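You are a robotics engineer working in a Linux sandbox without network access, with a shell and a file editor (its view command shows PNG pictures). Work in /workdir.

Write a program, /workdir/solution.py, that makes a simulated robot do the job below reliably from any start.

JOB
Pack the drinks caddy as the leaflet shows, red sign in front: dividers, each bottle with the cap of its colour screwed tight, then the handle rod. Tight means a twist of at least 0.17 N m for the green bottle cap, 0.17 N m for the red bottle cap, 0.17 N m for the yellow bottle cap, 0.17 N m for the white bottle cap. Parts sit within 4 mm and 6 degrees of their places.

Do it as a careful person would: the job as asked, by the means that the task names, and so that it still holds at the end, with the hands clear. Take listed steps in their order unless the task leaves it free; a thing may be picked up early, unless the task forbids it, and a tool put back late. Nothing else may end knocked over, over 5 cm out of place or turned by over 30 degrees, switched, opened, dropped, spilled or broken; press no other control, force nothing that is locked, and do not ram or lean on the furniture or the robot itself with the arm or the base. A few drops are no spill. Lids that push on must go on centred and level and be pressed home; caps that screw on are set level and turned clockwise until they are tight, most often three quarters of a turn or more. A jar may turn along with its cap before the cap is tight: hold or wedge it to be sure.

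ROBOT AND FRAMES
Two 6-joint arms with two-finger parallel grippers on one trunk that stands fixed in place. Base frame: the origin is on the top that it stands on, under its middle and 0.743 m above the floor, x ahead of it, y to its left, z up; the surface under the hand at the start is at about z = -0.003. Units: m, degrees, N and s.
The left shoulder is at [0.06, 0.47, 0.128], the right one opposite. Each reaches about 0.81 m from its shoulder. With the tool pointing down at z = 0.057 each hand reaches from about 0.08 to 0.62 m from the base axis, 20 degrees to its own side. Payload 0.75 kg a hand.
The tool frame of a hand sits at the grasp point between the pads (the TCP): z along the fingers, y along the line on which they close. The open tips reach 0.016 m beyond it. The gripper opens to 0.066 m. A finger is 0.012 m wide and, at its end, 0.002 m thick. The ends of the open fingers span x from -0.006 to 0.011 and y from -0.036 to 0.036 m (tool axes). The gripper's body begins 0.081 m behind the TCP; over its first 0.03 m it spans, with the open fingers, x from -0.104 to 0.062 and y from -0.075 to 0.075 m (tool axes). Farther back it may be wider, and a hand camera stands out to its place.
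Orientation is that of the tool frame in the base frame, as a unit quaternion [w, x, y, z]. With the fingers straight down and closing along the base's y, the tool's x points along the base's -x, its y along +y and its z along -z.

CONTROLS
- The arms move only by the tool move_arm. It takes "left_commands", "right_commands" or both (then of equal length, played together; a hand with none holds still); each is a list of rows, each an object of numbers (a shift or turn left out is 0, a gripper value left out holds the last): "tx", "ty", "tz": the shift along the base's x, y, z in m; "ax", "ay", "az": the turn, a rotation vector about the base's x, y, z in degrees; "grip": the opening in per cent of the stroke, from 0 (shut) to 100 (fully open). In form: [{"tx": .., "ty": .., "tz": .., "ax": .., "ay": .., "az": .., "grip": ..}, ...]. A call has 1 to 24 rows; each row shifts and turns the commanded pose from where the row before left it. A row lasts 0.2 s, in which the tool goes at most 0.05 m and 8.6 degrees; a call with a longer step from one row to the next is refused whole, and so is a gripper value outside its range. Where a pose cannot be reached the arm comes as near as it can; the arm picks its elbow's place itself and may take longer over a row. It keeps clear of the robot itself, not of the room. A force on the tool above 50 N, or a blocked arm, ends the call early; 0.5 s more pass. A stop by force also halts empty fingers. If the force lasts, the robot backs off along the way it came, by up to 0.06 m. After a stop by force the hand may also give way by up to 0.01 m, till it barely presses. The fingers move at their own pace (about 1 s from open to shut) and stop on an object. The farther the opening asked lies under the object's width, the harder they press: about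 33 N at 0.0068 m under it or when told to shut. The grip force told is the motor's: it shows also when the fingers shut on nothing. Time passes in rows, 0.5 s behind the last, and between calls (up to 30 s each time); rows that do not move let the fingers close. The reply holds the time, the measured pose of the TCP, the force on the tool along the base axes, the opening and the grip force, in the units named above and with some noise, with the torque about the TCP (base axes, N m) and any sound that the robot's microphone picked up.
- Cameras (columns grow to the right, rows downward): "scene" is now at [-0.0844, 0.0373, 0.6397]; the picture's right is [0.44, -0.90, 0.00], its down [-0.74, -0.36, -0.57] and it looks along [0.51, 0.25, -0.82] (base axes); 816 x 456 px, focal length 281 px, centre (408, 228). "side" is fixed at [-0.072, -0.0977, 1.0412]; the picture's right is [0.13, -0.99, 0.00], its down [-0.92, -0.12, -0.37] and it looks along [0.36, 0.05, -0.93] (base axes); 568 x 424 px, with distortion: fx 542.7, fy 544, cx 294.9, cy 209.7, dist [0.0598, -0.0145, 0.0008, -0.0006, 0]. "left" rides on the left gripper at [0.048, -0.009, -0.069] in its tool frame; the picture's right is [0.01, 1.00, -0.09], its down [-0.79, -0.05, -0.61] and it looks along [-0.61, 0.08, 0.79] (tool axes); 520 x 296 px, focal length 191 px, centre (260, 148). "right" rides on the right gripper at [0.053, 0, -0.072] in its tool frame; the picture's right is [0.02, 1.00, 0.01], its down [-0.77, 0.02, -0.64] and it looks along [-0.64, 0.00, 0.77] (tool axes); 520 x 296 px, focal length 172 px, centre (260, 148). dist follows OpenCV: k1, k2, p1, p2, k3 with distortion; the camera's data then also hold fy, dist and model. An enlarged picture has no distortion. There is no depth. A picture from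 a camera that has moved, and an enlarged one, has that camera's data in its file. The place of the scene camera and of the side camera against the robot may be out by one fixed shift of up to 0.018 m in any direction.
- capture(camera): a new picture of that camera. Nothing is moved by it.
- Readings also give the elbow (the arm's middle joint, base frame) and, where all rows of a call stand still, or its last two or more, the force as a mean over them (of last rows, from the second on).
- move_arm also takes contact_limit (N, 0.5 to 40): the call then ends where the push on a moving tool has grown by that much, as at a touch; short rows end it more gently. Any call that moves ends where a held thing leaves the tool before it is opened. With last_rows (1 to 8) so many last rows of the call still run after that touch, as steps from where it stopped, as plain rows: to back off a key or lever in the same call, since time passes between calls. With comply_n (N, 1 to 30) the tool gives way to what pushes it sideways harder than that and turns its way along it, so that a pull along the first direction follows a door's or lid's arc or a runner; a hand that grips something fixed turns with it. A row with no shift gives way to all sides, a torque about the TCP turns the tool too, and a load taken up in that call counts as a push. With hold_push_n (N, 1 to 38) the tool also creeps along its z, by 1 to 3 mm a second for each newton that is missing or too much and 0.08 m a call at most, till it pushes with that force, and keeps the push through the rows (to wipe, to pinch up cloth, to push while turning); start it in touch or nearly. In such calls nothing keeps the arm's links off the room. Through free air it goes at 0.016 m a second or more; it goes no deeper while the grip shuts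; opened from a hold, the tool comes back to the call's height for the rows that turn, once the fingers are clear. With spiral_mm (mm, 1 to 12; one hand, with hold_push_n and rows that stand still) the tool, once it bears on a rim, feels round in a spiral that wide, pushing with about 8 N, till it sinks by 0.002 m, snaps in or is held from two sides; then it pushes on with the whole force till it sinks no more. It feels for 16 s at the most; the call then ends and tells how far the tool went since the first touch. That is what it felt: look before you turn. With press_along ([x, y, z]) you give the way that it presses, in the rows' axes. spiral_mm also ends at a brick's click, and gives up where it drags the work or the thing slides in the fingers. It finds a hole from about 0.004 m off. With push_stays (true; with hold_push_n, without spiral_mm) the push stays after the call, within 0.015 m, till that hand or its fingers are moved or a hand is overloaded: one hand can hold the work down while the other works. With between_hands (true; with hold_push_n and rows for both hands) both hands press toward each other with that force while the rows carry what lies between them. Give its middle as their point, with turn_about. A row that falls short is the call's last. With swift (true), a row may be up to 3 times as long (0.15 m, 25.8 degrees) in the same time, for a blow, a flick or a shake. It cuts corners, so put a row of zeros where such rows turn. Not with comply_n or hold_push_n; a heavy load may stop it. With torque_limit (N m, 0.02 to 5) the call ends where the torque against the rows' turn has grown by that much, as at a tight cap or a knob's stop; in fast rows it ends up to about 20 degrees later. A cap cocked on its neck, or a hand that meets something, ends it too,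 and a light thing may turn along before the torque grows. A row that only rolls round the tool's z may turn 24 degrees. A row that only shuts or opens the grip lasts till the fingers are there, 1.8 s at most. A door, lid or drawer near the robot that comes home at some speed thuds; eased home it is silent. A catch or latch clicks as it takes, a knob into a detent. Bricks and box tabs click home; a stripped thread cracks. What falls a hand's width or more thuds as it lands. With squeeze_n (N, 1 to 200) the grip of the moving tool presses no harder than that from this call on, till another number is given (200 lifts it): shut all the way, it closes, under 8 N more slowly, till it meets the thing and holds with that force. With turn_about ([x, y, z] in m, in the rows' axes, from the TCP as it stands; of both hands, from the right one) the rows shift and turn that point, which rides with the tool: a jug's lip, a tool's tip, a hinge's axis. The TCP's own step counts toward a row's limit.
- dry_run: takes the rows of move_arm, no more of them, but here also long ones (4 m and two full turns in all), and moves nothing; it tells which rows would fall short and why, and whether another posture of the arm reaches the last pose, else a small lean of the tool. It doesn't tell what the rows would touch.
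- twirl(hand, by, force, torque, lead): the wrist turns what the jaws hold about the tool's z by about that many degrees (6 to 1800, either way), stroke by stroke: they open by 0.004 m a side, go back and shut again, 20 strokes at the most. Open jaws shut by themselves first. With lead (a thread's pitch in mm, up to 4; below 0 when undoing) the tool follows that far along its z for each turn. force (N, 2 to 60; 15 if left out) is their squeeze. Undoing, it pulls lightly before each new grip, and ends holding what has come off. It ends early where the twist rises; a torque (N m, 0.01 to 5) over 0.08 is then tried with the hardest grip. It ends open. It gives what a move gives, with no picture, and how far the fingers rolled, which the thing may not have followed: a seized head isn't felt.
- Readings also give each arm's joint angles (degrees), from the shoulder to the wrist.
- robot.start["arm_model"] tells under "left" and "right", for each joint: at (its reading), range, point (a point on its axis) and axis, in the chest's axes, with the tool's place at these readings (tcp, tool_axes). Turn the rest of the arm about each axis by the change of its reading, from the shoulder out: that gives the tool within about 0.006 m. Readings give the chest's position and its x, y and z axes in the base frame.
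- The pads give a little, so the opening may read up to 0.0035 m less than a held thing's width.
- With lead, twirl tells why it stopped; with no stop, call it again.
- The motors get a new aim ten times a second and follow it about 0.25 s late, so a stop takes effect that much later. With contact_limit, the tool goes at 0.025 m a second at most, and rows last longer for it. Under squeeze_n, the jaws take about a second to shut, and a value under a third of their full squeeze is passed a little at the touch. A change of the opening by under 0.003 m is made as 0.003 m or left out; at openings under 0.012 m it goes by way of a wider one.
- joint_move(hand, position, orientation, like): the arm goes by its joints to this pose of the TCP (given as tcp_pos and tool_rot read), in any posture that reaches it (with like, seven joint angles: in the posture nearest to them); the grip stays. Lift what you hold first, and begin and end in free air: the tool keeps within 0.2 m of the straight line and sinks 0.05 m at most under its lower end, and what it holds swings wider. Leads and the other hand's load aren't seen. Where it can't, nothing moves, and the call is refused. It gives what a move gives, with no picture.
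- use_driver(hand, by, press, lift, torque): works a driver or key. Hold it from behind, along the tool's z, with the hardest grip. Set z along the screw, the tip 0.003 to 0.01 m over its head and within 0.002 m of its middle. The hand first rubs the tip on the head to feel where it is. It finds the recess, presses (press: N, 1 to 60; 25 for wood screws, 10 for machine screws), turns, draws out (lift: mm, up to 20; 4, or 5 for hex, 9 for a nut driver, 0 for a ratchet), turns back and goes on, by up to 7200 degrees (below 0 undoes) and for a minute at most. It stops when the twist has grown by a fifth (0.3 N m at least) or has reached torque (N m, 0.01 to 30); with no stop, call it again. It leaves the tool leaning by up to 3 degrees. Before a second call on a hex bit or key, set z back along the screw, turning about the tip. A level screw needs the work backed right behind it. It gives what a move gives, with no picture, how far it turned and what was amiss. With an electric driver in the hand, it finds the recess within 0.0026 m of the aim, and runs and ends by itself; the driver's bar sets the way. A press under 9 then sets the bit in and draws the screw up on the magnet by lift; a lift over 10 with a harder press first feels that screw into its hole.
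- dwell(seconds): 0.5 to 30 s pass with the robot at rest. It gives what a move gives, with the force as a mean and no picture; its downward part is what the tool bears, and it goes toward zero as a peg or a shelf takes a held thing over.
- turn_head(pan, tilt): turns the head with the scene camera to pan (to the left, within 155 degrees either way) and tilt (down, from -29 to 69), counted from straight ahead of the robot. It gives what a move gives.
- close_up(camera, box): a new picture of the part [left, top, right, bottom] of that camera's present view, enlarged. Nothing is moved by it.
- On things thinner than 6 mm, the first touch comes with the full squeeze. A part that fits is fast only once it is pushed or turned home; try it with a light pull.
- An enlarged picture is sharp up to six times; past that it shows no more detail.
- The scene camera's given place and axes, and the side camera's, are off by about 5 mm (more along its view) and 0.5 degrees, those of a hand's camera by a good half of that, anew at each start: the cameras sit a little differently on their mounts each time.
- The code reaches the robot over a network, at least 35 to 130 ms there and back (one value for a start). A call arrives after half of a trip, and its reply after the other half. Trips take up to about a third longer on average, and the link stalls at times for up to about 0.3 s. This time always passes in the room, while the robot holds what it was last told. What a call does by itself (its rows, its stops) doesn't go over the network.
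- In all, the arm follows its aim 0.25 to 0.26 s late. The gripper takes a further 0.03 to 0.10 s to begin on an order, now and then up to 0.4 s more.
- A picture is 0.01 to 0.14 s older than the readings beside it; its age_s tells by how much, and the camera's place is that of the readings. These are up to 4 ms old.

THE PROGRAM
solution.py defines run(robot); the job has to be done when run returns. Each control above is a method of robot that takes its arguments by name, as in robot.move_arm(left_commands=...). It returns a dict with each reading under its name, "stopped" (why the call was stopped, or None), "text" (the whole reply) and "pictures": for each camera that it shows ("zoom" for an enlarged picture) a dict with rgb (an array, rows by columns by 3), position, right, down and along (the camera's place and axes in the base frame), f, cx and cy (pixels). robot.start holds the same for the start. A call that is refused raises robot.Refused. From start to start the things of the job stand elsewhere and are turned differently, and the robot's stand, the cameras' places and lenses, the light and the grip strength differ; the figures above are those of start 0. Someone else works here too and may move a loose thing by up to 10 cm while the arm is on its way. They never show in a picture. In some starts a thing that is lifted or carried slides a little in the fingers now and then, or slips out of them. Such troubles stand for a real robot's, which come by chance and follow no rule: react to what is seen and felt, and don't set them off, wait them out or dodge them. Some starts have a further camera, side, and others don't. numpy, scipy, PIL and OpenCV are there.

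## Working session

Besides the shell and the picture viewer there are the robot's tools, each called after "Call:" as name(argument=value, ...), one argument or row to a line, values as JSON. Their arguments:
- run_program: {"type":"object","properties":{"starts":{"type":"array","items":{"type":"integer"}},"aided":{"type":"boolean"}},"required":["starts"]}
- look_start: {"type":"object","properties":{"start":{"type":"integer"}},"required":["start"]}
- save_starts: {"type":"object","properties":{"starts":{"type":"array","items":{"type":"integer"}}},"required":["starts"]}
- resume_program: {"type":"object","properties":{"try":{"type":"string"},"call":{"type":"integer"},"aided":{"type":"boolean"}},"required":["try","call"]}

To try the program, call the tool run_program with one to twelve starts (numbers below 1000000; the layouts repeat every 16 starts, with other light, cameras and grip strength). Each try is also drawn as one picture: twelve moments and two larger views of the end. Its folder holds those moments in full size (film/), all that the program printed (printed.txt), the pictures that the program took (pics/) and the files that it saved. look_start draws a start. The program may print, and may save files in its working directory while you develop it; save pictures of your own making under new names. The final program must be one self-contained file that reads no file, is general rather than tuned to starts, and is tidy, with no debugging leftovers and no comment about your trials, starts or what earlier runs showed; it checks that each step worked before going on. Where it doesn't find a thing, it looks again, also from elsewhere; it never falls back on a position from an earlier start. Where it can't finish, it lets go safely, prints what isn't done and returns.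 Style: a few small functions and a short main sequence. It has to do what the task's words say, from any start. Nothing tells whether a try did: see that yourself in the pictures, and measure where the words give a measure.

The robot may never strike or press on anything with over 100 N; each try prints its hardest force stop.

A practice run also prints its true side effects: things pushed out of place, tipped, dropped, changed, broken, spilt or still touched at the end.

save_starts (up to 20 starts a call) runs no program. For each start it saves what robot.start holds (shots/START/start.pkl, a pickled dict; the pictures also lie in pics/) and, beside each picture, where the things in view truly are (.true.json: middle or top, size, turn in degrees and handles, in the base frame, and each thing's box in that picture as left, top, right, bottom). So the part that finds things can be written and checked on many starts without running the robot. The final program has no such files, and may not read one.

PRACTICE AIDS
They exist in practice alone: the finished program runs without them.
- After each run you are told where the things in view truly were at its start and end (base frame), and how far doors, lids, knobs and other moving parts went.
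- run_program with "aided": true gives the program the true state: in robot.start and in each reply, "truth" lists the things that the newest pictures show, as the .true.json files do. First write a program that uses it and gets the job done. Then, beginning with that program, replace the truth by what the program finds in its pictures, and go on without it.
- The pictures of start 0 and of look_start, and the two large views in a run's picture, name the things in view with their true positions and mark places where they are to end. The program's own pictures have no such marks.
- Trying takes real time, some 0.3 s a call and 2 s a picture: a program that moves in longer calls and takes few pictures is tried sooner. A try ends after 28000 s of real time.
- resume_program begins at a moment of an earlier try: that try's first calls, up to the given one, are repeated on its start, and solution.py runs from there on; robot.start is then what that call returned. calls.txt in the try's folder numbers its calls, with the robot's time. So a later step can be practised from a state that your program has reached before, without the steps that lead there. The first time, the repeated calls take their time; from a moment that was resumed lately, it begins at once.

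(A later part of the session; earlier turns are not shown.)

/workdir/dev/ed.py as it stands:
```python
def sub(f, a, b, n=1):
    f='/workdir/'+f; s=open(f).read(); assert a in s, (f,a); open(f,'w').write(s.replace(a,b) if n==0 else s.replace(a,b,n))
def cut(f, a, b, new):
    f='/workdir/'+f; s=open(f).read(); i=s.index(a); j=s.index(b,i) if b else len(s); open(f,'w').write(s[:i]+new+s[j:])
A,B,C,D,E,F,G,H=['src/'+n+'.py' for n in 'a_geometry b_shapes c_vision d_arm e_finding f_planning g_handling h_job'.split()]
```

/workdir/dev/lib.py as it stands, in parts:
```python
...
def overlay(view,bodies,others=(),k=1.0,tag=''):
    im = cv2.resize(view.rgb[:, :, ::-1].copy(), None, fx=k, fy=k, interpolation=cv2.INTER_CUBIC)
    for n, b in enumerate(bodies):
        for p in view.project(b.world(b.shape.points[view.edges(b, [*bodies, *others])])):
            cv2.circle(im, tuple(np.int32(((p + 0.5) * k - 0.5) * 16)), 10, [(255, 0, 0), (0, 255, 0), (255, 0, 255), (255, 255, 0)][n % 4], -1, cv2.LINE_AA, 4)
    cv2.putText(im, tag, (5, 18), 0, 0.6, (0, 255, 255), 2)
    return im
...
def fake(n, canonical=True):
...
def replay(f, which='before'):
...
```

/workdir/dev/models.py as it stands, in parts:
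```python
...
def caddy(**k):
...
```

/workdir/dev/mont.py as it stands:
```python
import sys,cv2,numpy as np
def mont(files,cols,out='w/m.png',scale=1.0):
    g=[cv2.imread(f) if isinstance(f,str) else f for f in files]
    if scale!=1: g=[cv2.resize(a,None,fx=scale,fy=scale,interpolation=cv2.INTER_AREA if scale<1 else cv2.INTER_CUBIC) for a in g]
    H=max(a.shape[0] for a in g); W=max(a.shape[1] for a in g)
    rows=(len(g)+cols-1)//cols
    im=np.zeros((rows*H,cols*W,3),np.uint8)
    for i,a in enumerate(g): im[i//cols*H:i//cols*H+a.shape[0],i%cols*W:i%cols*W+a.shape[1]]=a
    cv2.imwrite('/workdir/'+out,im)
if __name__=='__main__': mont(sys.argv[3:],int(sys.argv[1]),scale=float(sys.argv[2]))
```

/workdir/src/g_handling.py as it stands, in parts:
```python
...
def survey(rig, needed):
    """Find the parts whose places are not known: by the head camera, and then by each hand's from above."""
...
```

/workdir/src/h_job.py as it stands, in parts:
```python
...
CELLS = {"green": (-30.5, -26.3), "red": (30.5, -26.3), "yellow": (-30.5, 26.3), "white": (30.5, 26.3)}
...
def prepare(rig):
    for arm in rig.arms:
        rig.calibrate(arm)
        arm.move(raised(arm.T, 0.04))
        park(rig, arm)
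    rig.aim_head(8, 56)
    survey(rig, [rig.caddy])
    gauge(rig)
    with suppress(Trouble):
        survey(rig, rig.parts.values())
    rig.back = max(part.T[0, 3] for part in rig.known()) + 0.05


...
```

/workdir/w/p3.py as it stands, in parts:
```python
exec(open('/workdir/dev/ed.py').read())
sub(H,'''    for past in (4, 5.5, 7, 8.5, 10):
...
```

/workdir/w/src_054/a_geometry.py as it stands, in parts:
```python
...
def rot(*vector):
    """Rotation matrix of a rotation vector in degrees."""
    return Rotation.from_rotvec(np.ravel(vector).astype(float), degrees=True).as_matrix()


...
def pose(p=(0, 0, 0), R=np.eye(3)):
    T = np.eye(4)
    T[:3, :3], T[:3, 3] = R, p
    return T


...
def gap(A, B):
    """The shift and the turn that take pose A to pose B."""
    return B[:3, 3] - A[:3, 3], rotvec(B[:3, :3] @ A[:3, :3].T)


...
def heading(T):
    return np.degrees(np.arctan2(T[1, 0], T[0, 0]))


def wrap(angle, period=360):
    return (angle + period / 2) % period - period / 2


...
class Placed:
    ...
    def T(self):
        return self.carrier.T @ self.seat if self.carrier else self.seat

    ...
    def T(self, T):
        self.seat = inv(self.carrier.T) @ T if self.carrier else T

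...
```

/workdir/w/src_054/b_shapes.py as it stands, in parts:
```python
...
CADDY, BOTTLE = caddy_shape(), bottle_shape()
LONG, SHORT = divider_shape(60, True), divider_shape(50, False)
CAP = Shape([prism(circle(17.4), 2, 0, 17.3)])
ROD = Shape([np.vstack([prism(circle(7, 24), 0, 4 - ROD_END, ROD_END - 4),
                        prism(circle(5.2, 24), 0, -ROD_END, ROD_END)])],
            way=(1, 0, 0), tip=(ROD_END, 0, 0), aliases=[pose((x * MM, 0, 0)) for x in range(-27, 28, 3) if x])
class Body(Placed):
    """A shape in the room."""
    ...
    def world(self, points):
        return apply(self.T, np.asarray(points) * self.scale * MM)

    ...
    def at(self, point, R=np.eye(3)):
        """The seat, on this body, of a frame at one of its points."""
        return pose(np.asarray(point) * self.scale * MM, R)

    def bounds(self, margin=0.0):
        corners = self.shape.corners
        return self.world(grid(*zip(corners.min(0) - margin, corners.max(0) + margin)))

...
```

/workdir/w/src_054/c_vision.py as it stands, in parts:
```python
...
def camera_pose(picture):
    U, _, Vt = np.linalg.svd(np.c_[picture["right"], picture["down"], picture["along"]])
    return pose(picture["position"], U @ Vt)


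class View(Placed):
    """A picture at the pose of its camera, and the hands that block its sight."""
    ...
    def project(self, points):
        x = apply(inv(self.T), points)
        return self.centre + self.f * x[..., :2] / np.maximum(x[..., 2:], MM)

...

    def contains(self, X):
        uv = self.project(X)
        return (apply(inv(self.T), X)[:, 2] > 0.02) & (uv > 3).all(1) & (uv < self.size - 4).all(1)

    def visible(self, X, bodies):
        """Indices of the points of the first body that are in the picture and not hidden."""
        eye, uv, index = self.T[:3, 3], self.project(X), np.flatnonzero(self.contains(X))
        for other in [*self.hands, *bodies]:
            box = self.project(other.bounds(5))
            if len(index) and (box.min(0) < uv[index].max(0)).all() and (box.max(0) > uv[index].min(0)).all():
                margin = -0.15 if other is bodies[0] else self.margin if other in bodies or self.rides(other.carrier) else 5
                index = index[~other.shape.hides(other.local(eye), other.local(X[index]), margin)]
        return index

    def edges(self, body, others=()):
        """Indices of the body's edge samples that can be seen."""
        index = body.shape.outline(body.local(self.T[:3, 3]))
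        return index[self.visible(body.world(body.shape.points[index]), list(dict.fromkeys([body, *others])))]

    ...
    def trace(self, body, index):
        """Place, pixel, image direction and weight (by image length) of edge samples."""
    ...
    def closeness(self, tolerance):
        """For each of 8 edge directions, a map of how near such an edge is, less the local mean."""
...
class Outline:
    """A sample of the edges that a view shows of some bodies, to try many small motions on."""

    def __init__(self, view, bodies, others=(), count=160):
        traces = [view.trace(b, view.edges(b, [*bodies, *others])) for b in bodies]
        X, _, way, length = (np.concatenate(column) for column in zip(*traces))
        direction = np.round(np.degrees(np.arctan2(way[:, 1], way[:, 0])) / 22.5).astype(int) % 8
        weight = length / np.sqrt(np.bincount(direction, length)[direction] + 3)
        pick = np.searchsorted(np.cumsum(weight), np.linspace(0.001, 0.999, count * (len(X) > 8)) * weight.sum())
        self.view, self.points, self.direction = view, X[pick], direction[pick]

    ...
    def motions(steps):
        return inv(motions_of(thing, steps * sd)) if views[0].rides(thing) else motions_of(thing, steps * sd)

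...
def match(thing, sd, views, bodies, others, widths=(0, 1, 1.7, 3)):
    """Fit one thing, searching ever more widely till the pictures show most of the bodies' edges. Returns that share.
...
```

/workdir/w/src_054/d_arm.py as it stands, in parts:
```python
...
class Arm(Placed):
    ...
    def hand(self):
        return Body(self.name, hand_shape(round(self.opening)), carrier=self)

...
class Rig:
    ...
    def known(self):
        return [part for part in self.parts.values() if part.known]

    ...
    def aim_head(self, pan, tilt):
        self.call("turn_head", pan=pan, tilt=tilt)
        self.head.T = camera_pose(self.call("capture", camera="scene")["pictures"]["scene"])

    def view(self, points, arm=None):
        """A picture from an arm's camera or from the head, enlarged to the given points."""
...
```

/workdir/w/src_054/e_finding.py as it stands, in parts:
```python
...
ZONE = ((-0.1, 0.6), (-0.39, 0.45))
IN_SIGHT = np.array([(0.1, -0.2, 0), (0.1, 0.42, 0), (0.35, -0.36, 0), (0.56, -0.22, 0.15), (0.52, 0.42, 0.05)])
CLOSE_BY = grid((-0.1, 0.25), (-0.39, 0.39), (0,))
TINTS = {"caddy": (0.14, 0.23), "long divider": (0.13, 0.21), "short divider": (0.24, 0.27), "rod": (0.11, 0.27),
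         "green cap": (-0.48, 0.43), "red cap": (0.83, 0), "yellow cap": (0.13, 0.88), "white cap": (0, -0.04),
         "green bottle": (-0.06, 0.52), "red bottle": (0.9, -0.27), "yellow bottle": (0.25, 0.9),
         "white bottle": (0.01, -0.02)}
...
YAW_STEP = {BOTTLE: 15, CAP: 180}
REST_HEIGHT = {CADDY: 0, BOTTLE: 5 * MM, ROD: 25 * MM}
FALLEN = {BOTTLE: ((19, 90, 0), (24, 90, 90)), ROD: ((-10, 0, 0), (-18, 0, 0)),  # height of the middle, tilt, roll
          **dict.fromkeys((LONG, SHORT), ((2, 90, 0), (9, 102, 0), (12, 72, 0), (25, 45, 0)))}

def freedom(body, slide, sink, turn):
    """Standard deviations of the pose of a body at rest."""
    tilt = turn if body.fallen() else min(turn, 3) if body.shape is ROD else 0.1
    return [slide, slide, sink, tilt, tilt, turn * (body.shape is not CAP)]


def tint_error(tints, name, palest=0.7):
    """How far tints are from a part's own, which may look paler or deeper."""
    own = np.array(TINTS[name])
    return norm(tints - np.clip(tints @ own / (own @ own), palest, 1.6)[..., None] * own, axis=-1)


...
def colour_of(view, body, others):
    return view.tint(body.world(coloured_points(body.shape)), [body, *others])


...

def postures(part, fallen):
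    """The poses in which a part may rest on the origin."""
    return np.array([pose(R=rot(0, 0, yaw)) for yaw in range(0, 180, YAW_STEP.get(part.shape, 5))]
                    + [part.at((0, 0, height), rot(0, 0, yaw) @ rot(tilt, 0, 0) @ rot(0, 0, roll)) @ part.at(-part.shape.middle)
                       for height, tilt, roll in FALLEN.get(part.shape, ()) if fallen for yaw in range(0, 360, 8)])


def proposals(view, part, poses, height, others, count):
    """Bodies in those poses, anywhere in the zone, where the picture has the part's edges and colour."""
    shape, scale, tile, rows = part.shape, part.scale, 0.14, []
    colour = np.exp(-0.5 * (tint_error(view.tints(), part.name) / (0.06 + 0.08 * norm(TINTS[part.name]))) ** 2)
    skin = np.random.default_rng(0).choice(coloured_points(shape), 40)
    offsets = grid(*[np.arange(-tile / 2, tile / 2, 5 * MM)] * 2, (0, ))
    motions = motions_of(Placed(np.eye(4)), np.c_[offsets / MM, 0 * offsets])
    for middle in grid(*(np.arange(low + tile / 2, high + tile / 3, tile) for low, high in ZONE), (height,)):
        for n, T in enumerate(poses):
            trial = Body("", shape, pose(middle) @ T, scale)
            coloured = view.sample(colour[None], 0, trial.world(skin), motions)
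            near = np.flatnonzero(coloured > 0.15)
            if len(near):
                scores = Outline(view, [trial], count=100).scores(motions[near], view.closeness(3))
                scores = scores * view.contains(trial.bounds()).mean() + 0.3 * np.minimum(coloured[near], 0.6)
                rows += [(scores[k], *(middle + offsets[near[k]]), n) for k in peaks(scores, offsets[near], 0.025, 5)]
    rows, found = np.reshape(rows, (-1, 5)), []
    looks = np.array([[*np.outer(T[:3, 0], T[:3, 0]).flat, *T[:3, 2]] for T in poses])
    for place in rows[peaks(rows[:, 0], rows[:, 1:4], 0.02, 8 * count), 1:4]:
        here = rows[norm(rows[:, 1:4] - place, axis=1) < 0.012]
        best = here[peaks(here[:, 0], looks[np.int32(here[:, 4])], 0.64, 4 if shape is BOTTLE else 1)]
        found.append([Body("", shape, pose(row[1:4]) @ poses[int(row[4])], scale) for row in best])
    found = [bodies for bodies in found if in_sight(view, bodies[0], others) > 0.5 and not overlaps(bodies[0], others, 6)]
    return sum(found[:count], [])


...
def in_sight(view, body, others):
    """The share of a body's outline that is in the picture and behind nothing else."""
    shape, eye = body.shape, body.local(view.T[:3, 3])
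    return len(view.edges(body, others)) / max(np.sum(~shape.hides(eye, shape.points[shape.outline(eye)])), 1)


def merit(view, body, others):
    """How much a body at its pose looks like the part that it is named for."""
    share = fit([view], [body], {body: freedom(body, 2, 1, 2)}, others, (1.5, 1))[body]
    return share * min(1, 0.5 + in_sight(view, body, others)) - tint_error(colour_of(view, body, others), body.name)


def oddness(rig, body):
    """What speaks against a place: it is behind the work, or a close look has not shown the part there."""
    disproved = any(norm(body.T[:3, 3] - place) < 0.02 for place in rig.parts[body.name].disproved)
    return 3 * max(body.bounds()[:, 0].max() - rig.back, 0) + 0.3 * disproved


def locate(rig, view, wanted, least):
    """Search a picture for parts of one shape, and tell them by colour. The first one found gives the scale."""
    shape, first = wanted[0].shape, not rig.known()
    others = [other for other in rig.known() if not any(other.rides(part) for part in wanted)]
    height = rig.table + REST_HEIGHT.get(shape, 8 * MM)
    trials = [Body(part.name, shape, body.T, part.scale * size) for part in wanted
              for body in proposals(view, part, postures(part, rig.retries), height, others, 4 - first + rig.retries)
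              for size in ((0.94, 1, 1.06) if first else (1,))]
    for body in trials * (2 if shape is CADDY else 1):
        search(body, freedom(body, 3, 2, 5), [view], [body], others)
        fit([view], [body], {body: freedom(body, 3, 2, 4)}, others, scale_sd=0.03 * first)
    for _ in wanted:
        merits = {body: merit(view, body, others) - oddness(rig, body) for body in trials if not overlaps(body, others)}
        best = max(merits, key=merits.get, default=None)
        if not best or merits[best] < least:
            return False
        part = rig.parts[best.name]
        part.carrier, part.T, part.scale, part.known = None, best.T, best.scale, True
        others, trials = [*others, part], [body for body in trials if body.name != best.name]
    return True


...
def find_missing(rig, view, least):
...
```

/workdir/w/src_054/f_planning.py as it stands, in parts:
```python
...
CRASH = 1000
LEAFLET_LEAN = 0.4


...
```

View /workdir/w/m.png

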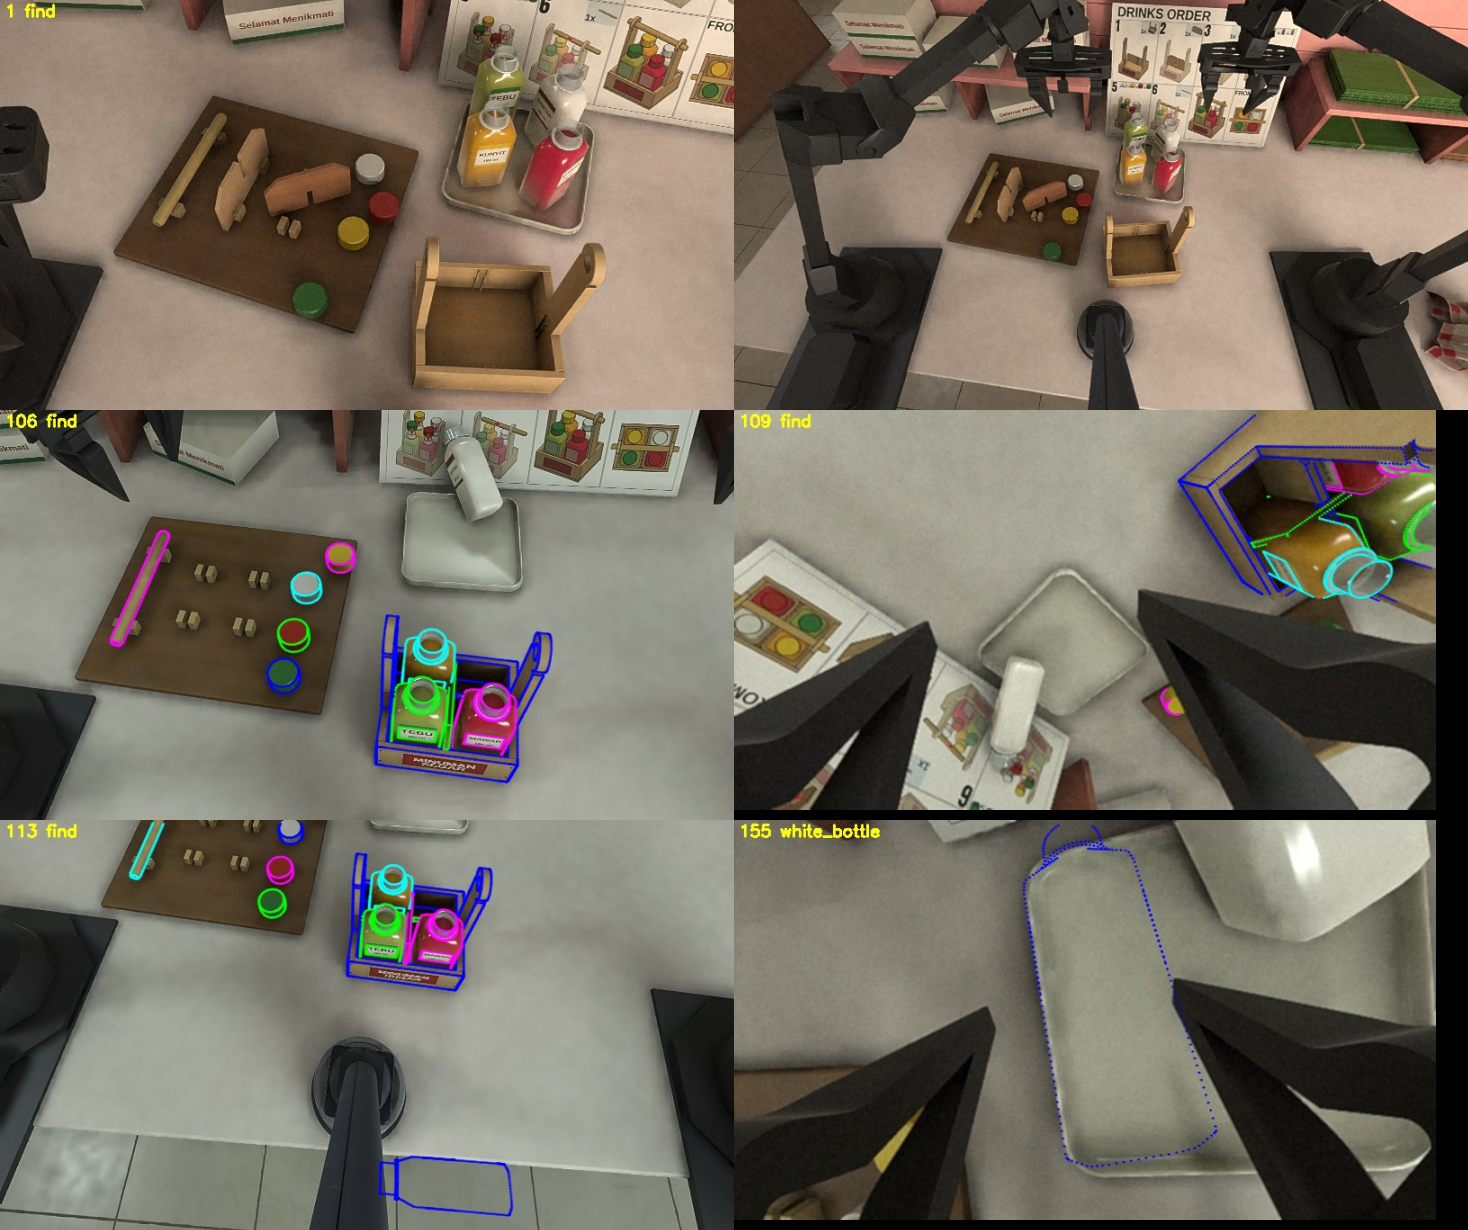

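```bash
cd /workdir; cat > dev/t63.py <<'E'
exec(open('/workdir/dev/lib.py').read())
d='runs/055_start111'
def load(f): return {**json.load(open(f[:-4]+'.json')),'rgb':cv2.imread(f)[:,:,::-1]}
pic=load(d+'/pics/011_zoom.png')
rig=fake(15,False); rig.head.T=camera_pose(pic); view=View(pic,rig.head,[])
print('median',np.median(view.rgb,axis=(0,1)))
for p in rig.parts.values():
    o=[q for q in rig.known() if q is not p]
    sh=match(p,freedom(p,6,2,3),[view],[p],o,(1,2,3))
    t=colour_of(view,p,o); print(p.name,round(sh,2),t,TINTS[p.name],round(float(tint_error(t,p.name)),2),round(merit(view,p,o),2),np.round(p.T[:3,3],3),round(in_sight(view,p,o),2))
true=rig.caddy.T
for p in rig.parts.values(): p.known=False; p.scale=1
for b in proposals(view,rig.caddy,postures(rig.caddy,0),0,[],3): print(np.round(b.T[:3,3],3),heading(b.T))
E
OMP_NUM_THREADS=1 python3 dev/t63.py
```

```text
median [146. 124. 104.]
caddy 0.69 [0.11 0.22] (0.14, 0.23) 0.02 0.72 [ 0.16 -0.08  0.01] 1.0
green bottle 0.62 [-0.11  0.47] (-0.06, 0.52) 0.05 0.57 [ 0.47 -0.08  0.01] 0.94
red bottle 0.66 [ 0.96 -0.35] (0.9, -0.27) 0.06 0.61 [ 0.37 -0.15 -0.  ] 1.0
yellow bottle 0.62 [0.18 0.82] (0.25, 0.9) 0.04 0.59 [ 0.38 -0.07 -0.  ] 1.0
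white bottle 0.59 [-0.07 -0.01] (0.01, -0.02) 0.07 0.52 [ 0.45 -0.15  0.  ] 0.88
green cap 0.62 [-0.47  0.36] (-0.48, 0.43) 0.05 0.58 [0.17 0.11 0.  ] 1.0
red cap 0.62 [ 0.65 -0.01] (0.83, 0) 0.01 0.61 [0.31 0.05 0.  ] 1.0
yellow cap 0.73 [0.07 0.76] (0.13, 0.88) 0.04 0.69 [0.27 0.08 0.  ] 1.0
white cap 0.69 [-0.07 -0.04] (0, -0.04) 0.07 0.63 [0.36 0.07 0.  ] 1.0
long divider 0.6 [0.11 0.18] (0.13, 0.21) 0.0 0.61 [0.31 0.22 0.01] 1.0
short divider 0.69 [0.23 0.19] (0.24, 0.27) 0.05 0.66 [0.3  0.14 0.01] 1.0
rod 0.74 [0.05 0.26] (0.11, 0.27) 0.06 0.69 [0.32 0.3  0.02] 1.0
[0.26 0.14 0.  ] 55.0
[0.23 0.15 0.  ] 35.0
[0.23 0.12 0.  ] 150.0
```

```bash
cd /workdir; cp -r src w/src_055; cat > w/edit.py <<'E'
exec(open('/workdir/dev/ed.py').read())
sub(C,'''    def visible(self, X, bodies):
        """Indices of the points of the first body that are in the picture and not hidden."""
        eye, uv, index = self.T[:3, 3], self.project(X), np.flatnonzero(self.contains(X))
''','''    def visible(self, X, bodies, border=3):
        """Indices of the points of the first body that are not hidden, and lie so many pixels inside the picture."""
        eye, uv = self.T[:3, 3], self.project(X)
        index = np.flatnonzero(((X - eye) @ self.T[:3, 2] > 0.02) & (uv > border).all(1) & (uv < self.size - 1 - border).all(1))
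''')
cut(C,'    def contains(self, X):','    def visible(','')
sub(C,'def edges(self, body, others=()):','def edges(self, body, others=(), border=3):')
sub(C,'list(dict.fromkeys([body, *others])))]','list(dict.fromkeys([body, *others])), border)]')
sub(C,'others=(), count=160):','others=(), count=160, border=3):')
sub(C,'view.trace(b, view.edges(b, [*bodies, *others])) for b','view.trace(b, view.edges(b, [*bodies, *others], border)) for b')
sub(E,'''                scores = Outline(view, [trial], count=100).scores(motions[near], view.closeness(3))
                scores = scores * view.contains(trial.bounds()).mean() + 0.3 * np.minimum(coloured[near], 0.6)
''','''                scores = Outline(view, [trial], count=100, border=-1000).scores(motions[near], view.closeness(3))
                scores = scores + 0.3 * np.minimum(coloured[near], 0.6)
''')
E
python3 w/edit.py; grep -n "contains" src/* dev/hook.py dev/lib.py
cat > dev/t63.py <<'E'
exec(open('/workdir/dev/lib.py').read())
def load(f): return {**json.load(open(f[:-4]+'.json')),'rgb':cv2.imread(f)[:,:,::-1]}
for d in sorted(glob.glob('runs/05[1345]_start*'))[int(sys.argv[1])::2]:
    s=int(d.split('start')[1])
    fs=sorted(glob.glob(d+'/pics/0??_*.png')); k=max(i for i,f in enumerate(fs) if 'scene' in f)
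    pic=load(fs[k+1]); rig=fake(s%16,False); rig.head.T=camera_pose(pic); view=View(pic,rig.head,[])
    true=rig.caddy.T
    for p in rig.parts.values(): p.known=False; p.scale=1
    bs=proposals(view,rig.caddy,postures(rig.caddy,0),0,[],6)
    print(s,''.join('X' if norm((b.T-true)[:2,3])<0.04 and abs(wrap(heading(b.T)-heading(true),180))<10 else '.' for b in bs),end='  ',flush=True)
E
export OMP_NUM_THREADS=1; time (python3 dev/t63.py 0 > w/o0 & python3 dev/t63.py 1 > w/o1; wait; cat w/o0 w/o1)
```

```text
72 X.....  74 X.....  76 X.....  78 X..X..  80 X.X...  82 X.....  84 ..X...  86 X.....  88 X.....  90 X...X.  92 X.....  94 X.....  100 XX....  102 X.....  104 X.....  106 X.....  96 X.....  98 X..X..  108 X.....  110 XX....  112 XXX...  114 X.X...  116 X.....  118 X.....  73 X.X...  75 XX....  77 X.....  79 X.....  81 XX..X.  83 X..X..  85 X...X.  87 X.....  89 X...X.  91 X...X.  93 X..X.X  95 X.....  101 X.....  103 X.....  105 X.....  107 X..X..  97 X.X...  99 X.....  109 XX....  111 X.....  113 X.X.X.  115 X.X...  117 XX....  119 X.....  
real	2m8.564s
user	4m11.746s
sys	0m0.487s
```

```bash
cd /workdir; cat > w/edit.py <<'E'
exec(open('/workdir/dev/ed.py').read())
sub(E,'4 - first + rig.retries','4 + rig.retries')
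sub(H,'''    rig.aim_head(8, 56)
    survey(rig, [rig.caddy])
''','''    for rig.retries, aim in enumerate(((8, 56), (0, 62), (14, 60))):
        rig.aim_head(*aim)
        find_missing(rig, rig.view(IN_SIGHT), 0.5)
        if rig.caddy.known:
            break
    else:
        survey(rig, [rig.caddy])
''')
sub(E,'3 * max(body.bounds()[:, 0].max() - rig.back, 0)','3 * max((body.bounds() @ (1, 0, -LEAFLET_LEAN)).max() - rig.back, 0)')
sub(F,'LEAFLET_LEAN = 0.4\n','')
sub(E,'IN_SIGHT = ','LEAFLET_LEAN = 0.4\nIN_SIGHT = ')
E
python3 w/edit.py; grep -nE "^ *(47[5-9]|48[0-9]|49[0-9])\b" runs/055_start118/calls.txt | cut -c1-100; ls runs/055_start118/pics | grep png | sort -n | awk '$1+0>470 && $1+0<530' | tr '\n' ' '
```

```text
475:475 535.5 s close_up
476:476 536.0 s close_up
477:477 536.4 s close_up
478:478 548.0 s close_up
479:479 560.2 s move_arm
480:480 560.3 s close_up
481:481 560.8 s close_up
482:482 572.2 s move_arm
483:483 573.9 s move_arm
484:484 574.0 s close_up
485:485 574.6 s close_up
486:486 583.6 s move_arm
487:487 583.7 s close_up
488:488 594.5 s close_up
489:489 609.9 s move_arm
490:490 610.6 s move_arm
491:491 611.4 s move_arm
492:492 612.1 s move_arm
493:493 612.2 s close_up
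494:494 613.2 s close_up
495:495 613.7 s close_up
496:496 617.0 s move_arm
497:497 617.1 s close_up
498:498 627.3 s close_up
499:499 639.2 s move_arm
476_zoom.png 477_zoom.png 483_zoom.png 484_zoom.png 495_zoom.png 497_zoom.png 517_zoom.png 518_zoom.png 519_zoom.png 520_zoom.png 523_zoom.png 524_zoom.png 527_zoom.png 528_zoom.png 
```

```bash
cd /workdir; cat > dev/t64.py <<'E'
exec(open('/workdir/dev/lib.py').read())
def load(f): return {**json.load(open(f[:-4]+'.json')),'rgb':cv2.imread(f)[:,:,::-1]}
d='runs/055_start118'
rig,arm,target,views,k=replay(d+'/k108.pkl','after')
hv=View(load(d+'/pics/519_zoom.png'),rig.head,[]); rv=View(load(d+'/pics/524_zoom.png'),arm.camera,[a.hand() for a in rig.arms])
b=rig.parts['white bottle']; ims=[]; print(rig.back,rig.table)
for tilt in map(int,sys.argv[1:]):
    t=np.radians(tilt)
    FALLEN[BOTTLE]=((19,90,0),(24,90,90),(62*np.cos(t)+18*np.sin(t),tilt,0),(62*np.cos(t)+23*np.sin(t),tilt,90))
    for view in (hv,rv):
        b.known=False; rig.retries=1; t0=time.time()
        r=locate(rig,view,[b],0.1); o=[p for p in rig.known() if p is not b]
        print(tilt,r,np.round(b.world(b.shape.middle),3),'axis',b.T[:3,2],'x',b.T[:3,0],f'{merit(view,b,o):.2f} odd {oddness(rig,b):.2f} {time.time()-t0:.0f}s',flush=True)
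        ims.append(cv2.resize(overlay(view,[b],o,1.5,str(tilt)),(780,440)))
cv2.imwrite(f'w/m{sys.argv[1]}.png',np.vstack([np.hstack(ims[k:k+2]) for k in range(0,len(ims),2)]))
E
export OMP_NUM_THREADS=1; python3 dev/t64.py 60 45 > w/o0 & python3 dev/t64.py 72 35 > w/o1; wait; cat w/o0 w/o1
```

```text
0.5282893596014562 -0.0022878664418871535
60 True [ 0.53 -0.04  0.05] axis [0.79 0.45 0.41] x [-0.35 -0.22  0.91] 0.73 odd 0.15 12s
60 True [ 0.53 -0.04  0.05] axis [0.76 0.45 0.47] x [-0.4  -0.23  0.88] 0.63 odd 0.15 11s
45 True [ 0.52 -0.04  0.06] axis [0.64 0.48 0.6 ] x [-0.52 -0.3   0.8 ] 0.61 odd 0.08 12s
45 True [ 0.52 -0.06  0.06] axis [0.61 0.31 0.73] x [-0.56 -0.48  0.68] 0.52 odd 0.05 12s
0.5282893596014562 -0.0022878664418871535
72 True [ 0.54 -0.04  0.04] axis [0.8  0.45 0.4 ] x [-0.33 -0.23  0.92] 0.68 odd 0.18 12s
72 True [ 0.54 -0.04  0.04] axis [0.78 0.45 0.44] x [-0.39 -0.2   0.9 ] 0.63 odd 0.17 12s
35 True [ 0.52 -0.04  0.07] axis [0.63 0.48 0.61] x [-0.53 -0.3   0.79] 0.59 odd 0.06 12s
35 True [ 0.53 -0.05  0.07] axis [0.6  0.27 0.75] x [-0.64 -0.39  0.66] 0.49 odd 0.09 11s
```

View /workdir/w/m60.png

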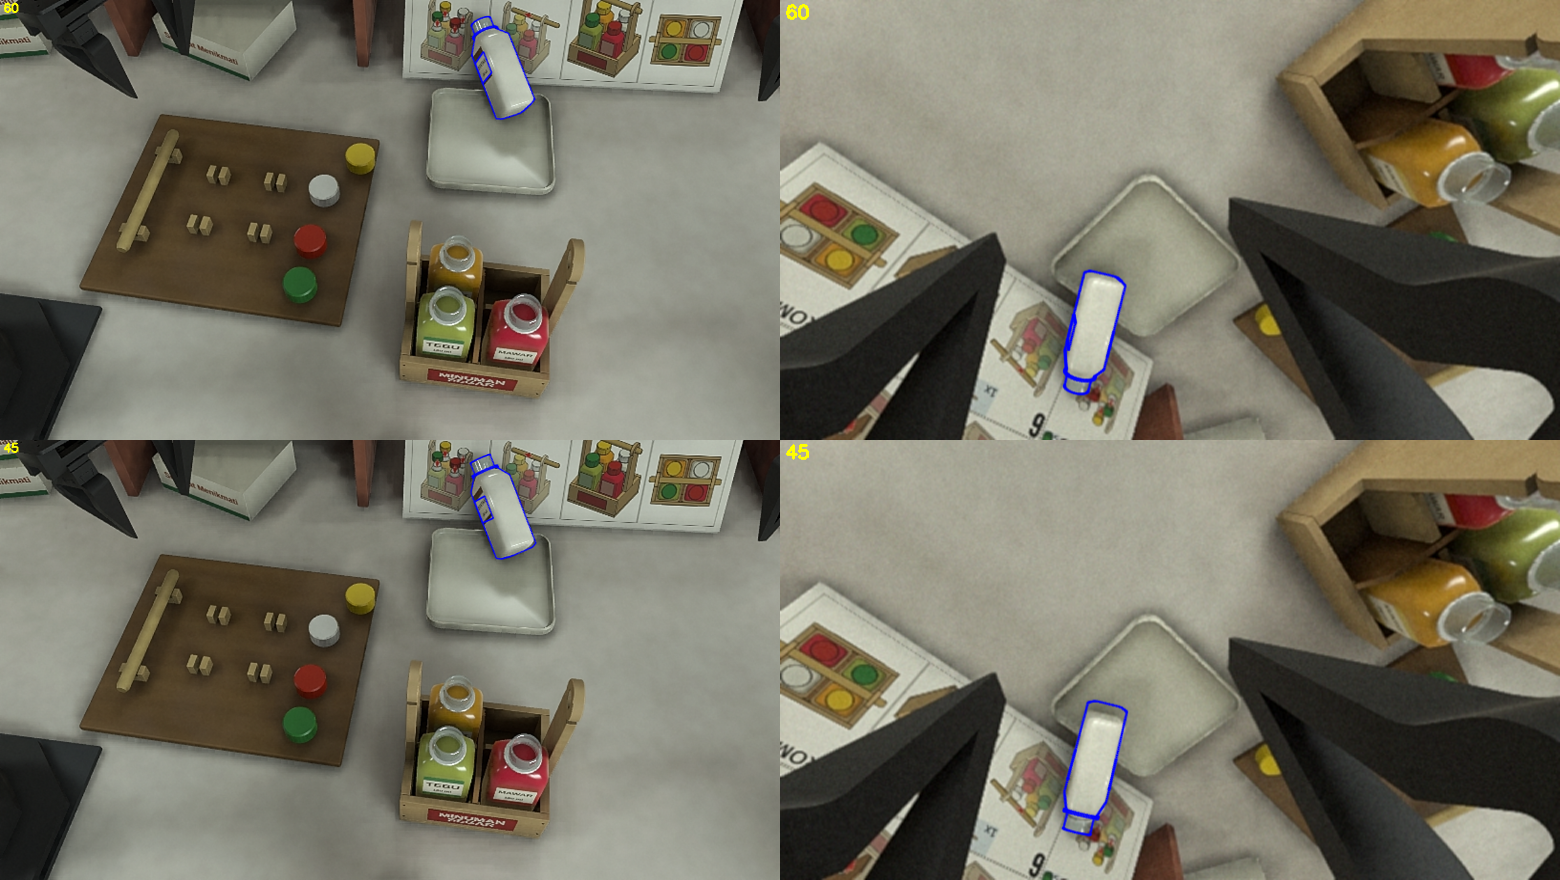

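```bash
cd /workdir; cat > w/edit.py <<'E'
exec(open('/workdir/dev/ed.py').read())
cut(E,'FALLEN = {BOTTLE','\n\n\ndef freedom','''FALLEN = {BOTTLE: ((19, 90, 0), (24, 90, 90), (45, 62, 0), (49, 62, 90), (61, 35, 0), (64, 35, 90)),  # middle's height, tilt, roll
          ROD: ((-10, 0, 0), (-18, 0, 0)), **dict.fromkeys((LONG, SHORT), ((2, 90, 0), (9, 102, 0), (12, 72, 0), (25, 45, 0)))}''')
sub(E,'''it is behind the work, or a close look has not shown the part there."""''','''it is behind the work, a close look has not shown the part there, or a bottle leans."""''')
sub(E,'''    return 3 * max((body.bounds() @ (1, 0, -LEAFLET_LEAN)).max() - rig.back, 0) + 0.3 * disproved''','''    leaning = body.shape is BOTTLE and 0.25 < body.T[2, 2] < 0.99
    return 2 * max((body.bounds() @ (1, 0, -LEAFLET_LEAN)).max() - rig.back, 0) + 0.3 * disproved + 0.06 * leaning''')
E
python3 w/edit.py
cat > dev/t65.py <<'E'
# re-locate, with all fallen postures, each bottle in the first head picture of runs, and the saved 'find' pictures after slips
exec(open('/workdir/dev/lib.py').read())
def load(f): return {**json.load(open(f[:-4]+'.json')),'rgb':cv2.imread(f)[:,:,::-1]}
for i,d in list(enumerate(sorted(glob.glob('runs/05[345]_start*'))))[int(sys.argv[1])::2]:
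    ks=sorted(glob.glob(d+'/k0*.pkl'))
    if not ks: continue
    rig,*_=replay(ks[0],'before')
    fs=sorted(glob.glob(d+'/pics/0??_*.png')); k=max(i for i,f in enumerate(fs) if 'scene' in f)
    view=View(load(fs[k+1]),rig.head,[]); rig.retries=1; rig.table=rig.caddy.T[2,3]
    for c in ('white',list(CELLS)[i%3]):
        b=rig.parts[c+' bottle']
        if not b.known: continue
        T=b.T; b.known=False; r=locate(rig,view,[b],0.3); o=[p for p in rig.known() if p is not b]
        print(d[-3:],c[0],f'{norm(gap(T,b.T)[0])*1000:.0f}mm z{b.T[2,2]:.2f} {merit(view,b,o):.2f}',end=' | ',flush=True); b.T,b.known=T,True
E
export OMP_NUM_THREADS=1; timeout 560 python3 dev/t65.py 0 > w/o0 & timeout 560 python3 dev/t65.py 1 > w/o1; wait; cat w/o0 w/o1; grep -l "locate(" dev/t*.py | tr '\n' ' '
```

```text
t84 w 3mm z1.00 0.60 | t84 g 2mm z1.00 0.70 | t86 w 6mm z1.00 0.61 | t86 y 7mm z1.00 0.75 | t88 w 7mm z1.00 0.67 | t88 r 7mm z1.00 0.59 | t90 w 3mm z1.00 0.57 | t90 g 2mm z1.00 0.67 | t92 w 0mm z1.00 0.64 | t92 y 2mm z1.00 0.67 | t94 w 8mm z1.00 0.58 | t94 r 9mm z1.00 0.70 | 100 w 4mm z1.00 0.58 | 100 g 2mm z1.00 0.66 | 102 w 8mm z1.00 0.56 | 102 y 6mm z1.00 0.66 | 104 w 5mm z1.00 0.71 | 104 r 7mm z1.00 0.58 | 106 w 1mm z1.00 0.70 | 106 g 3mm z1.00 0.74 | t96 w 8mm z1.00 0.66 | t96 y 9mm z1.00 0.65 | t98 w 7mm z1.00 0.66 | t98 r 10mm z1.00 0.58 | 108 w 5mm z1.00 0.73 | 108 g 4mm z1.00 0.75 | 110 w 1mm z1.00 0.64 | 110 y 0mm z1.00 0.66 | 112 w 4mm z1.00 0.67 | 112 r 5mm z1.00 0.66 | 114 w 0mm z1.00 0.62 | 114 g 3mm z1.00 0.75 | 116 w 1mm z1.00 0.60 | 116 y 1mm z1.00 0.74 | 118 w 6mm z1.00 0.60 | 118 r 6mm z1.00 0.59 | t87 w 2mm z1.00 0.63 | t87 g 5mm z1.00 0.78 | t89 w 2mm z1.00 0.64 | t89 y 0mm z1.00 0.65 | t91 w 2mm z1.00 0.68 | t91 r 1mm z1.00 0.62 | t93 w 1mm z1.00 0.63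 | t93 g 5mm z1.00 0.74 | t95 w 8mm z1.00 0.53 | t95 y 7mm z1.00 0.72 | 101 r 1mm z1.00 0.60 | 103 w 6mm z1.00 0.65 | 103 g 9mm z1.00 0.75 | 105 w 5mm z1.00 0.63 | 105 y 130mm z-0.07 0.47 | 107 w 6mm z1.00 0.62 | 107 r 7mm z1.00 0.56 | t97 w 6mm z1.00 0.65 | t97 g 5mm z1.00 0.72 | t99 w 5mm z1.00 0.63 | t99 y 3mm z1.00 0.68 | 109 w 6mm z1.00 0.57 | 109 r 10mm z1.00 0.66 | 113 w 5mm z1.00 0.66 | 113 y 6mm z1.00 0.66 | 115 w 10mm z1.00 0.54 | 115 r 8mm z1.00 0.60 | 117 g 2mm z1.00 0.76 | 119 w 5mm z1.00 0.67 | 119 y 5mm z1.00 0.66 | dev/t10.py dev/t16.py dev/t34.py dev/t38.py dev/t64.py dev/t65.py 
```

```bash
cd /workdir; cat dev/t38.py | head -30; cat > dev/t66.py <<'E'
exec(open('/workdir/dev/lib.py').read())
def load(f): return {**json.load(open(f[:-4]+'.json')),'rgb':cv2.imread(f)[:,:,::-1]}
d='runs/054_start105'
rig,*_=replay(sorted(glob.glob(d+'/k0*.pkl'))[0],'before')
fs=sorted(glob.glob(d+'/pics/0??_*.png')); k=max(i for i,f in enumerate(fs) if 'scene' in f)
view=View(load(fs[k+1]),rig.head,[]); rig.retries=1; rig.table=rig.caddy.T[2,3]
b=rig.parts['yellow bottle']; o=[p for p in rig.known() if p is not b]
print(merit(view,b,o),oddness(rig,b),in_sight(view,b,o),rig.back,rig.table); a=overlay(view,[b],o)
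b.known=False; locate(rig,view,[b],0.3); print(merit(view,b,o),oddness(rig,b),b.T[:3,3])
cv2.imwrite('w/m.png',np.hstack([a[:260,380:],overlay(view,[b],o)[:260,380:]]))
E
OMP_NUM_THREADS=1 python3 dev/t66.py; grep -lE "choose .* bottle .*\[ *0\. +0\. +[67][0-9]\." runs/0[45]*/log.txt | tr '\n' ' '
```

```text
exec(open('/workdir/dev/lib.py').read())
def pic(f):
    d=json.load(open(f)); d['rgb']=cv2.imread(f[:-4]+'png')[:,:,::-1]; return d
i=0
for g in sorted(glob.glob('/workdir/runs/038_start15/pics/*_zoom.json')):
    p=pic(g)
    if not 640<p['f']<680 or p['position'][2]<0.6: continue
    rig,arm,target,views,d=replay(f'/workdir/runs/038_start15/k004.pkl'); T0=arm.T; rig.retries=1; target.known=False
    v=View(p,rig.head); ok=locate(rig,v,[target],0.3)
    print(g[-13:],ok,rel(rig,target),target.T[:3,2],merit(v,target,[o for o in rig.known() if o is not target]))
    s=look(rig,arm,target,*d['args'][2],**d['args'][3])
    print(f'   {s[target]:.2f} {s["all"]:.2f}',rel(rig,target),target.T[:3,2],G(T0,arm.T),rig.clarity)
    cv2.imwrite(f'/workdir/w/l{i}.png',overlay(views[0],rig.known(),k=1.5)); i+=1
0.6839669021617696 0.0 0.8581730769230769 0.5358123506671069 0.002693285411120898
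0.4716903143283824 0.1419418617336834 [ 0.61 -0.09  0.04]
runs/042_start43/log.txt runs/042_start46/log.txt runs/045_start46/log.txt runs/051_start72/log.txt runs/051_start76/log.txt runs/053_start86/log.txt runs/053_start92/log.txt runs/055_start108/log.txt runs/055_start115/log.txt runs/055_start118/log.txt 
```

View /workdir/w/m.png

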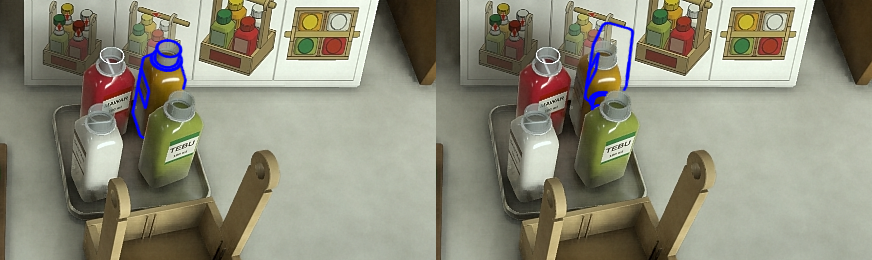

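```bash
cd /workdir; cat > w/edit.py <<'E'
exec(open('/workdir/dev/ed.py').read())
cut(E,'def postures(part, fallen):','def proposals','''def postures(part, fallen):
    """The ways in which a part may rest on the origin, each as its poses all round."""
    return [[pose(R=rot(0, 0, yaw)) for yaw in range(0, 180, YAW_STEP.get(part.shape, 5))],
            *([part.at((0, 0, height), rot(0, 0, yaw) @ rot(tilt, 0, 0) @ rot(0, 0, roll)) @ part.at(-part.shape.middle)
               for yaw in range(0, 360, 8)] for height, tilt, roll in FALLEN.get(part.shape, ()) if fallen)]


''')
sub(E,'''    trials = [Body(part.name, shape, body.T, part.scale * size) for part in wanted
              for body in proposals(view, part, postures(part, rig.retries), height, others, 4 + rig.retries)
''','''    trials = [Body(part.name, shape, body.T, part.scale * size)
              for part in wanted for fallen, poses in enumerate(postures(part, rig.retries))
              for body in proposals(view, part, poses, height, others, rig.retries + (2 if fallen else 4))
''')
E
python3 w/edit.py; export OMP_NUM_THREADS=1; time python3 dev/t66.py
cat > dev/t67.py <<'E'
# for each fallen part that was found again in a run: search the head picture again and compare with the close look
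exec(open('/workdir/dev/lib.py').read())
import re
cases=[]
for d in sorted(glob.glob('runs/04[89]_start*')+glob.glob('runs/05[1345]_start*')):
    L=open(d+'/log.txt').read().split('\n')
    for i,l in enumerate(L):
        m=re.match(r"#\d+ v(\d+) caddy \[",l); n=i+1<len(L) and re.match(r"locate \[\('([\w ]+)', (\w+)\)\]",L[i+1])
        if m and n:
            k=next((re.match(rf"#\d+ v(\d+) look \w+ {n[1]} ([\d.]+)",x) for x in L[i:i+25] if re.match(rf"#\d+ v(\d+) look \w+ {n[1]}",x)),None)
            if k and float(k[2])>0.5: cases.append((d,int(m[1])+1,n[1],n[2],int(k[1])))
for d,v,name,was,k in cases[int(sys.argv[1])::2]:
    rig,arm,b,views,_=replay(f'{d}/k{k:03d}.pkl','after')
    fs=sorted(glob.glob(d+'/pics/0??_*.png')); j=max(i for i,f in enumerate(fs) if 'scene' in f)
    whole=View(rig.state['pictures']['scene'],rig.head); 
    class Rb:
        def close_up(s,camera,box):
            p=rig.state['pictures']['scene']; z=816/(box[2]-box[0])
            return {'stopped':None,'pictures':{'zoom':dict(f=p['f']*z,cx=(p['cx']-box[0])*z,cy=(p['cy']-box[1])*z,rgb=cv2.imread(glob.glob(f'{d}/v{v:03d}_find.jpg')[0])[:,:,::-1])}}
    rig.robot=Rb(); view=rig.view(IN_SIGHT); view.hands=[]
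    if b.shape is CAP: continue
    T=b.T; mid=b.world(b.shape.middle); b.known=False; rig.retries=1; t0=time.time(); r=locate(rig,view,[b],0.38); o=[p for p in rig.known() if p is not b]
    print(d[5:],name,was,r,f'true z {T[2,2]:.2f}: {norm(mid-b.world(b.shape.middle))*1000:.0f}mm axis {T[:3,2]@b.T[:3,2]:.2f} x {abs(T[:3,0]@b.T[:3,0]):.2f} merit {merit(view,b,o):.2f}-{oddness(rig,b):.2f} {time.time()-t0:.0f}s',flush=True)
E
timeout 520 python3 dev/t67.py 0 > w/o0 2>&1 & timeout 520 python3 dev/t67.py 1 > w/o1 2>&1; wait; cat w/o0 w/o1
```

```text
0.6839669021617696 0.0 0.8581730769230769 0.5358123506671069 0.002693285411120898
0.6830364872716951 0.0 [ 0.48 -0.06  0.01]
048_start60 yellow bottle True True true z 1.00: 4mm axis 1.00 x 1.00 merit 0.63-0.00 13s
051_start72 red bottle True True true z 0.09: 34mm axis 0.09 x 0.08 merit 0.44-0.00 12s
051_start76 white bottle True False true z 1.00: 0mm axis 1.00 x 1.00 merit -0.18-0.00 25s
053_start84 white bottle True False true z 1.00: 0mm axis 1.00 x 1.00 merit 0.01-0.00 26s
053_start92 yellow bottle True True true z 1.00: 3mm axis 1.00 x 1.00 merit 0.64-0.00 12s
053_start93 white bottle True False true z 1.00: 0mm axis 1.00 x 1.00 merit -0.49-0.00 27s
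054_start97 yellow bottle True True true z 1.00: 4mm axis 1.00 x 1.00 merit 0.56-0.00 13s
055_start108 white bottle False True true z -0.21: 20mm axis -0.98 x 1.00 merit 0.42-0.00 25s
055_start115 white bottle True True true z 0.04: 263mm axis 0.60 x 0.60 merit 0.48-0.08 26s
055_start119 white bottle True False true z 1.00: 0mm axis 1.00 x 1.00 merit -0.77-0.00 24s
051_start76 white bottle False False true z -0.25: 0mm axis 1.00 x 1.00 merit 0.22-0.00 25s
051_start83 yellow bottle True True true z 1.00: 6mm axis 1.00 x 1.00 merit 0.53-0.00 13s
053_start86 white bottle True True true z 0.08: 4mm axis 1.00 x 1.00 merit 0.57-0.00 25s
053_start92 yellow bottle True True true z 1.00: 2mm axis 1.00 x 1.00 merit 0.61-0.00 12s
053_start92 white bottle False True true z -0.26: 25mm axis -0.99 x 1.00 merit 0.47-0.00 24s
054_start97 red bottle True True true z 1.00: 4mm axis 1.00 x 0.82 merit 0.38-0.00 11s
054_start99 rod True True true z 1.00: 22mm axis 1.00 x 1.00 merit 0.59-0.00 5s
055_start115 white bottle True True true z 0.01: 47mm axis -0.99 x 0.08 merit 0.49-0.00 24s
real	0m11.599s
user	0m11.480s
sys	0m0.108s
```

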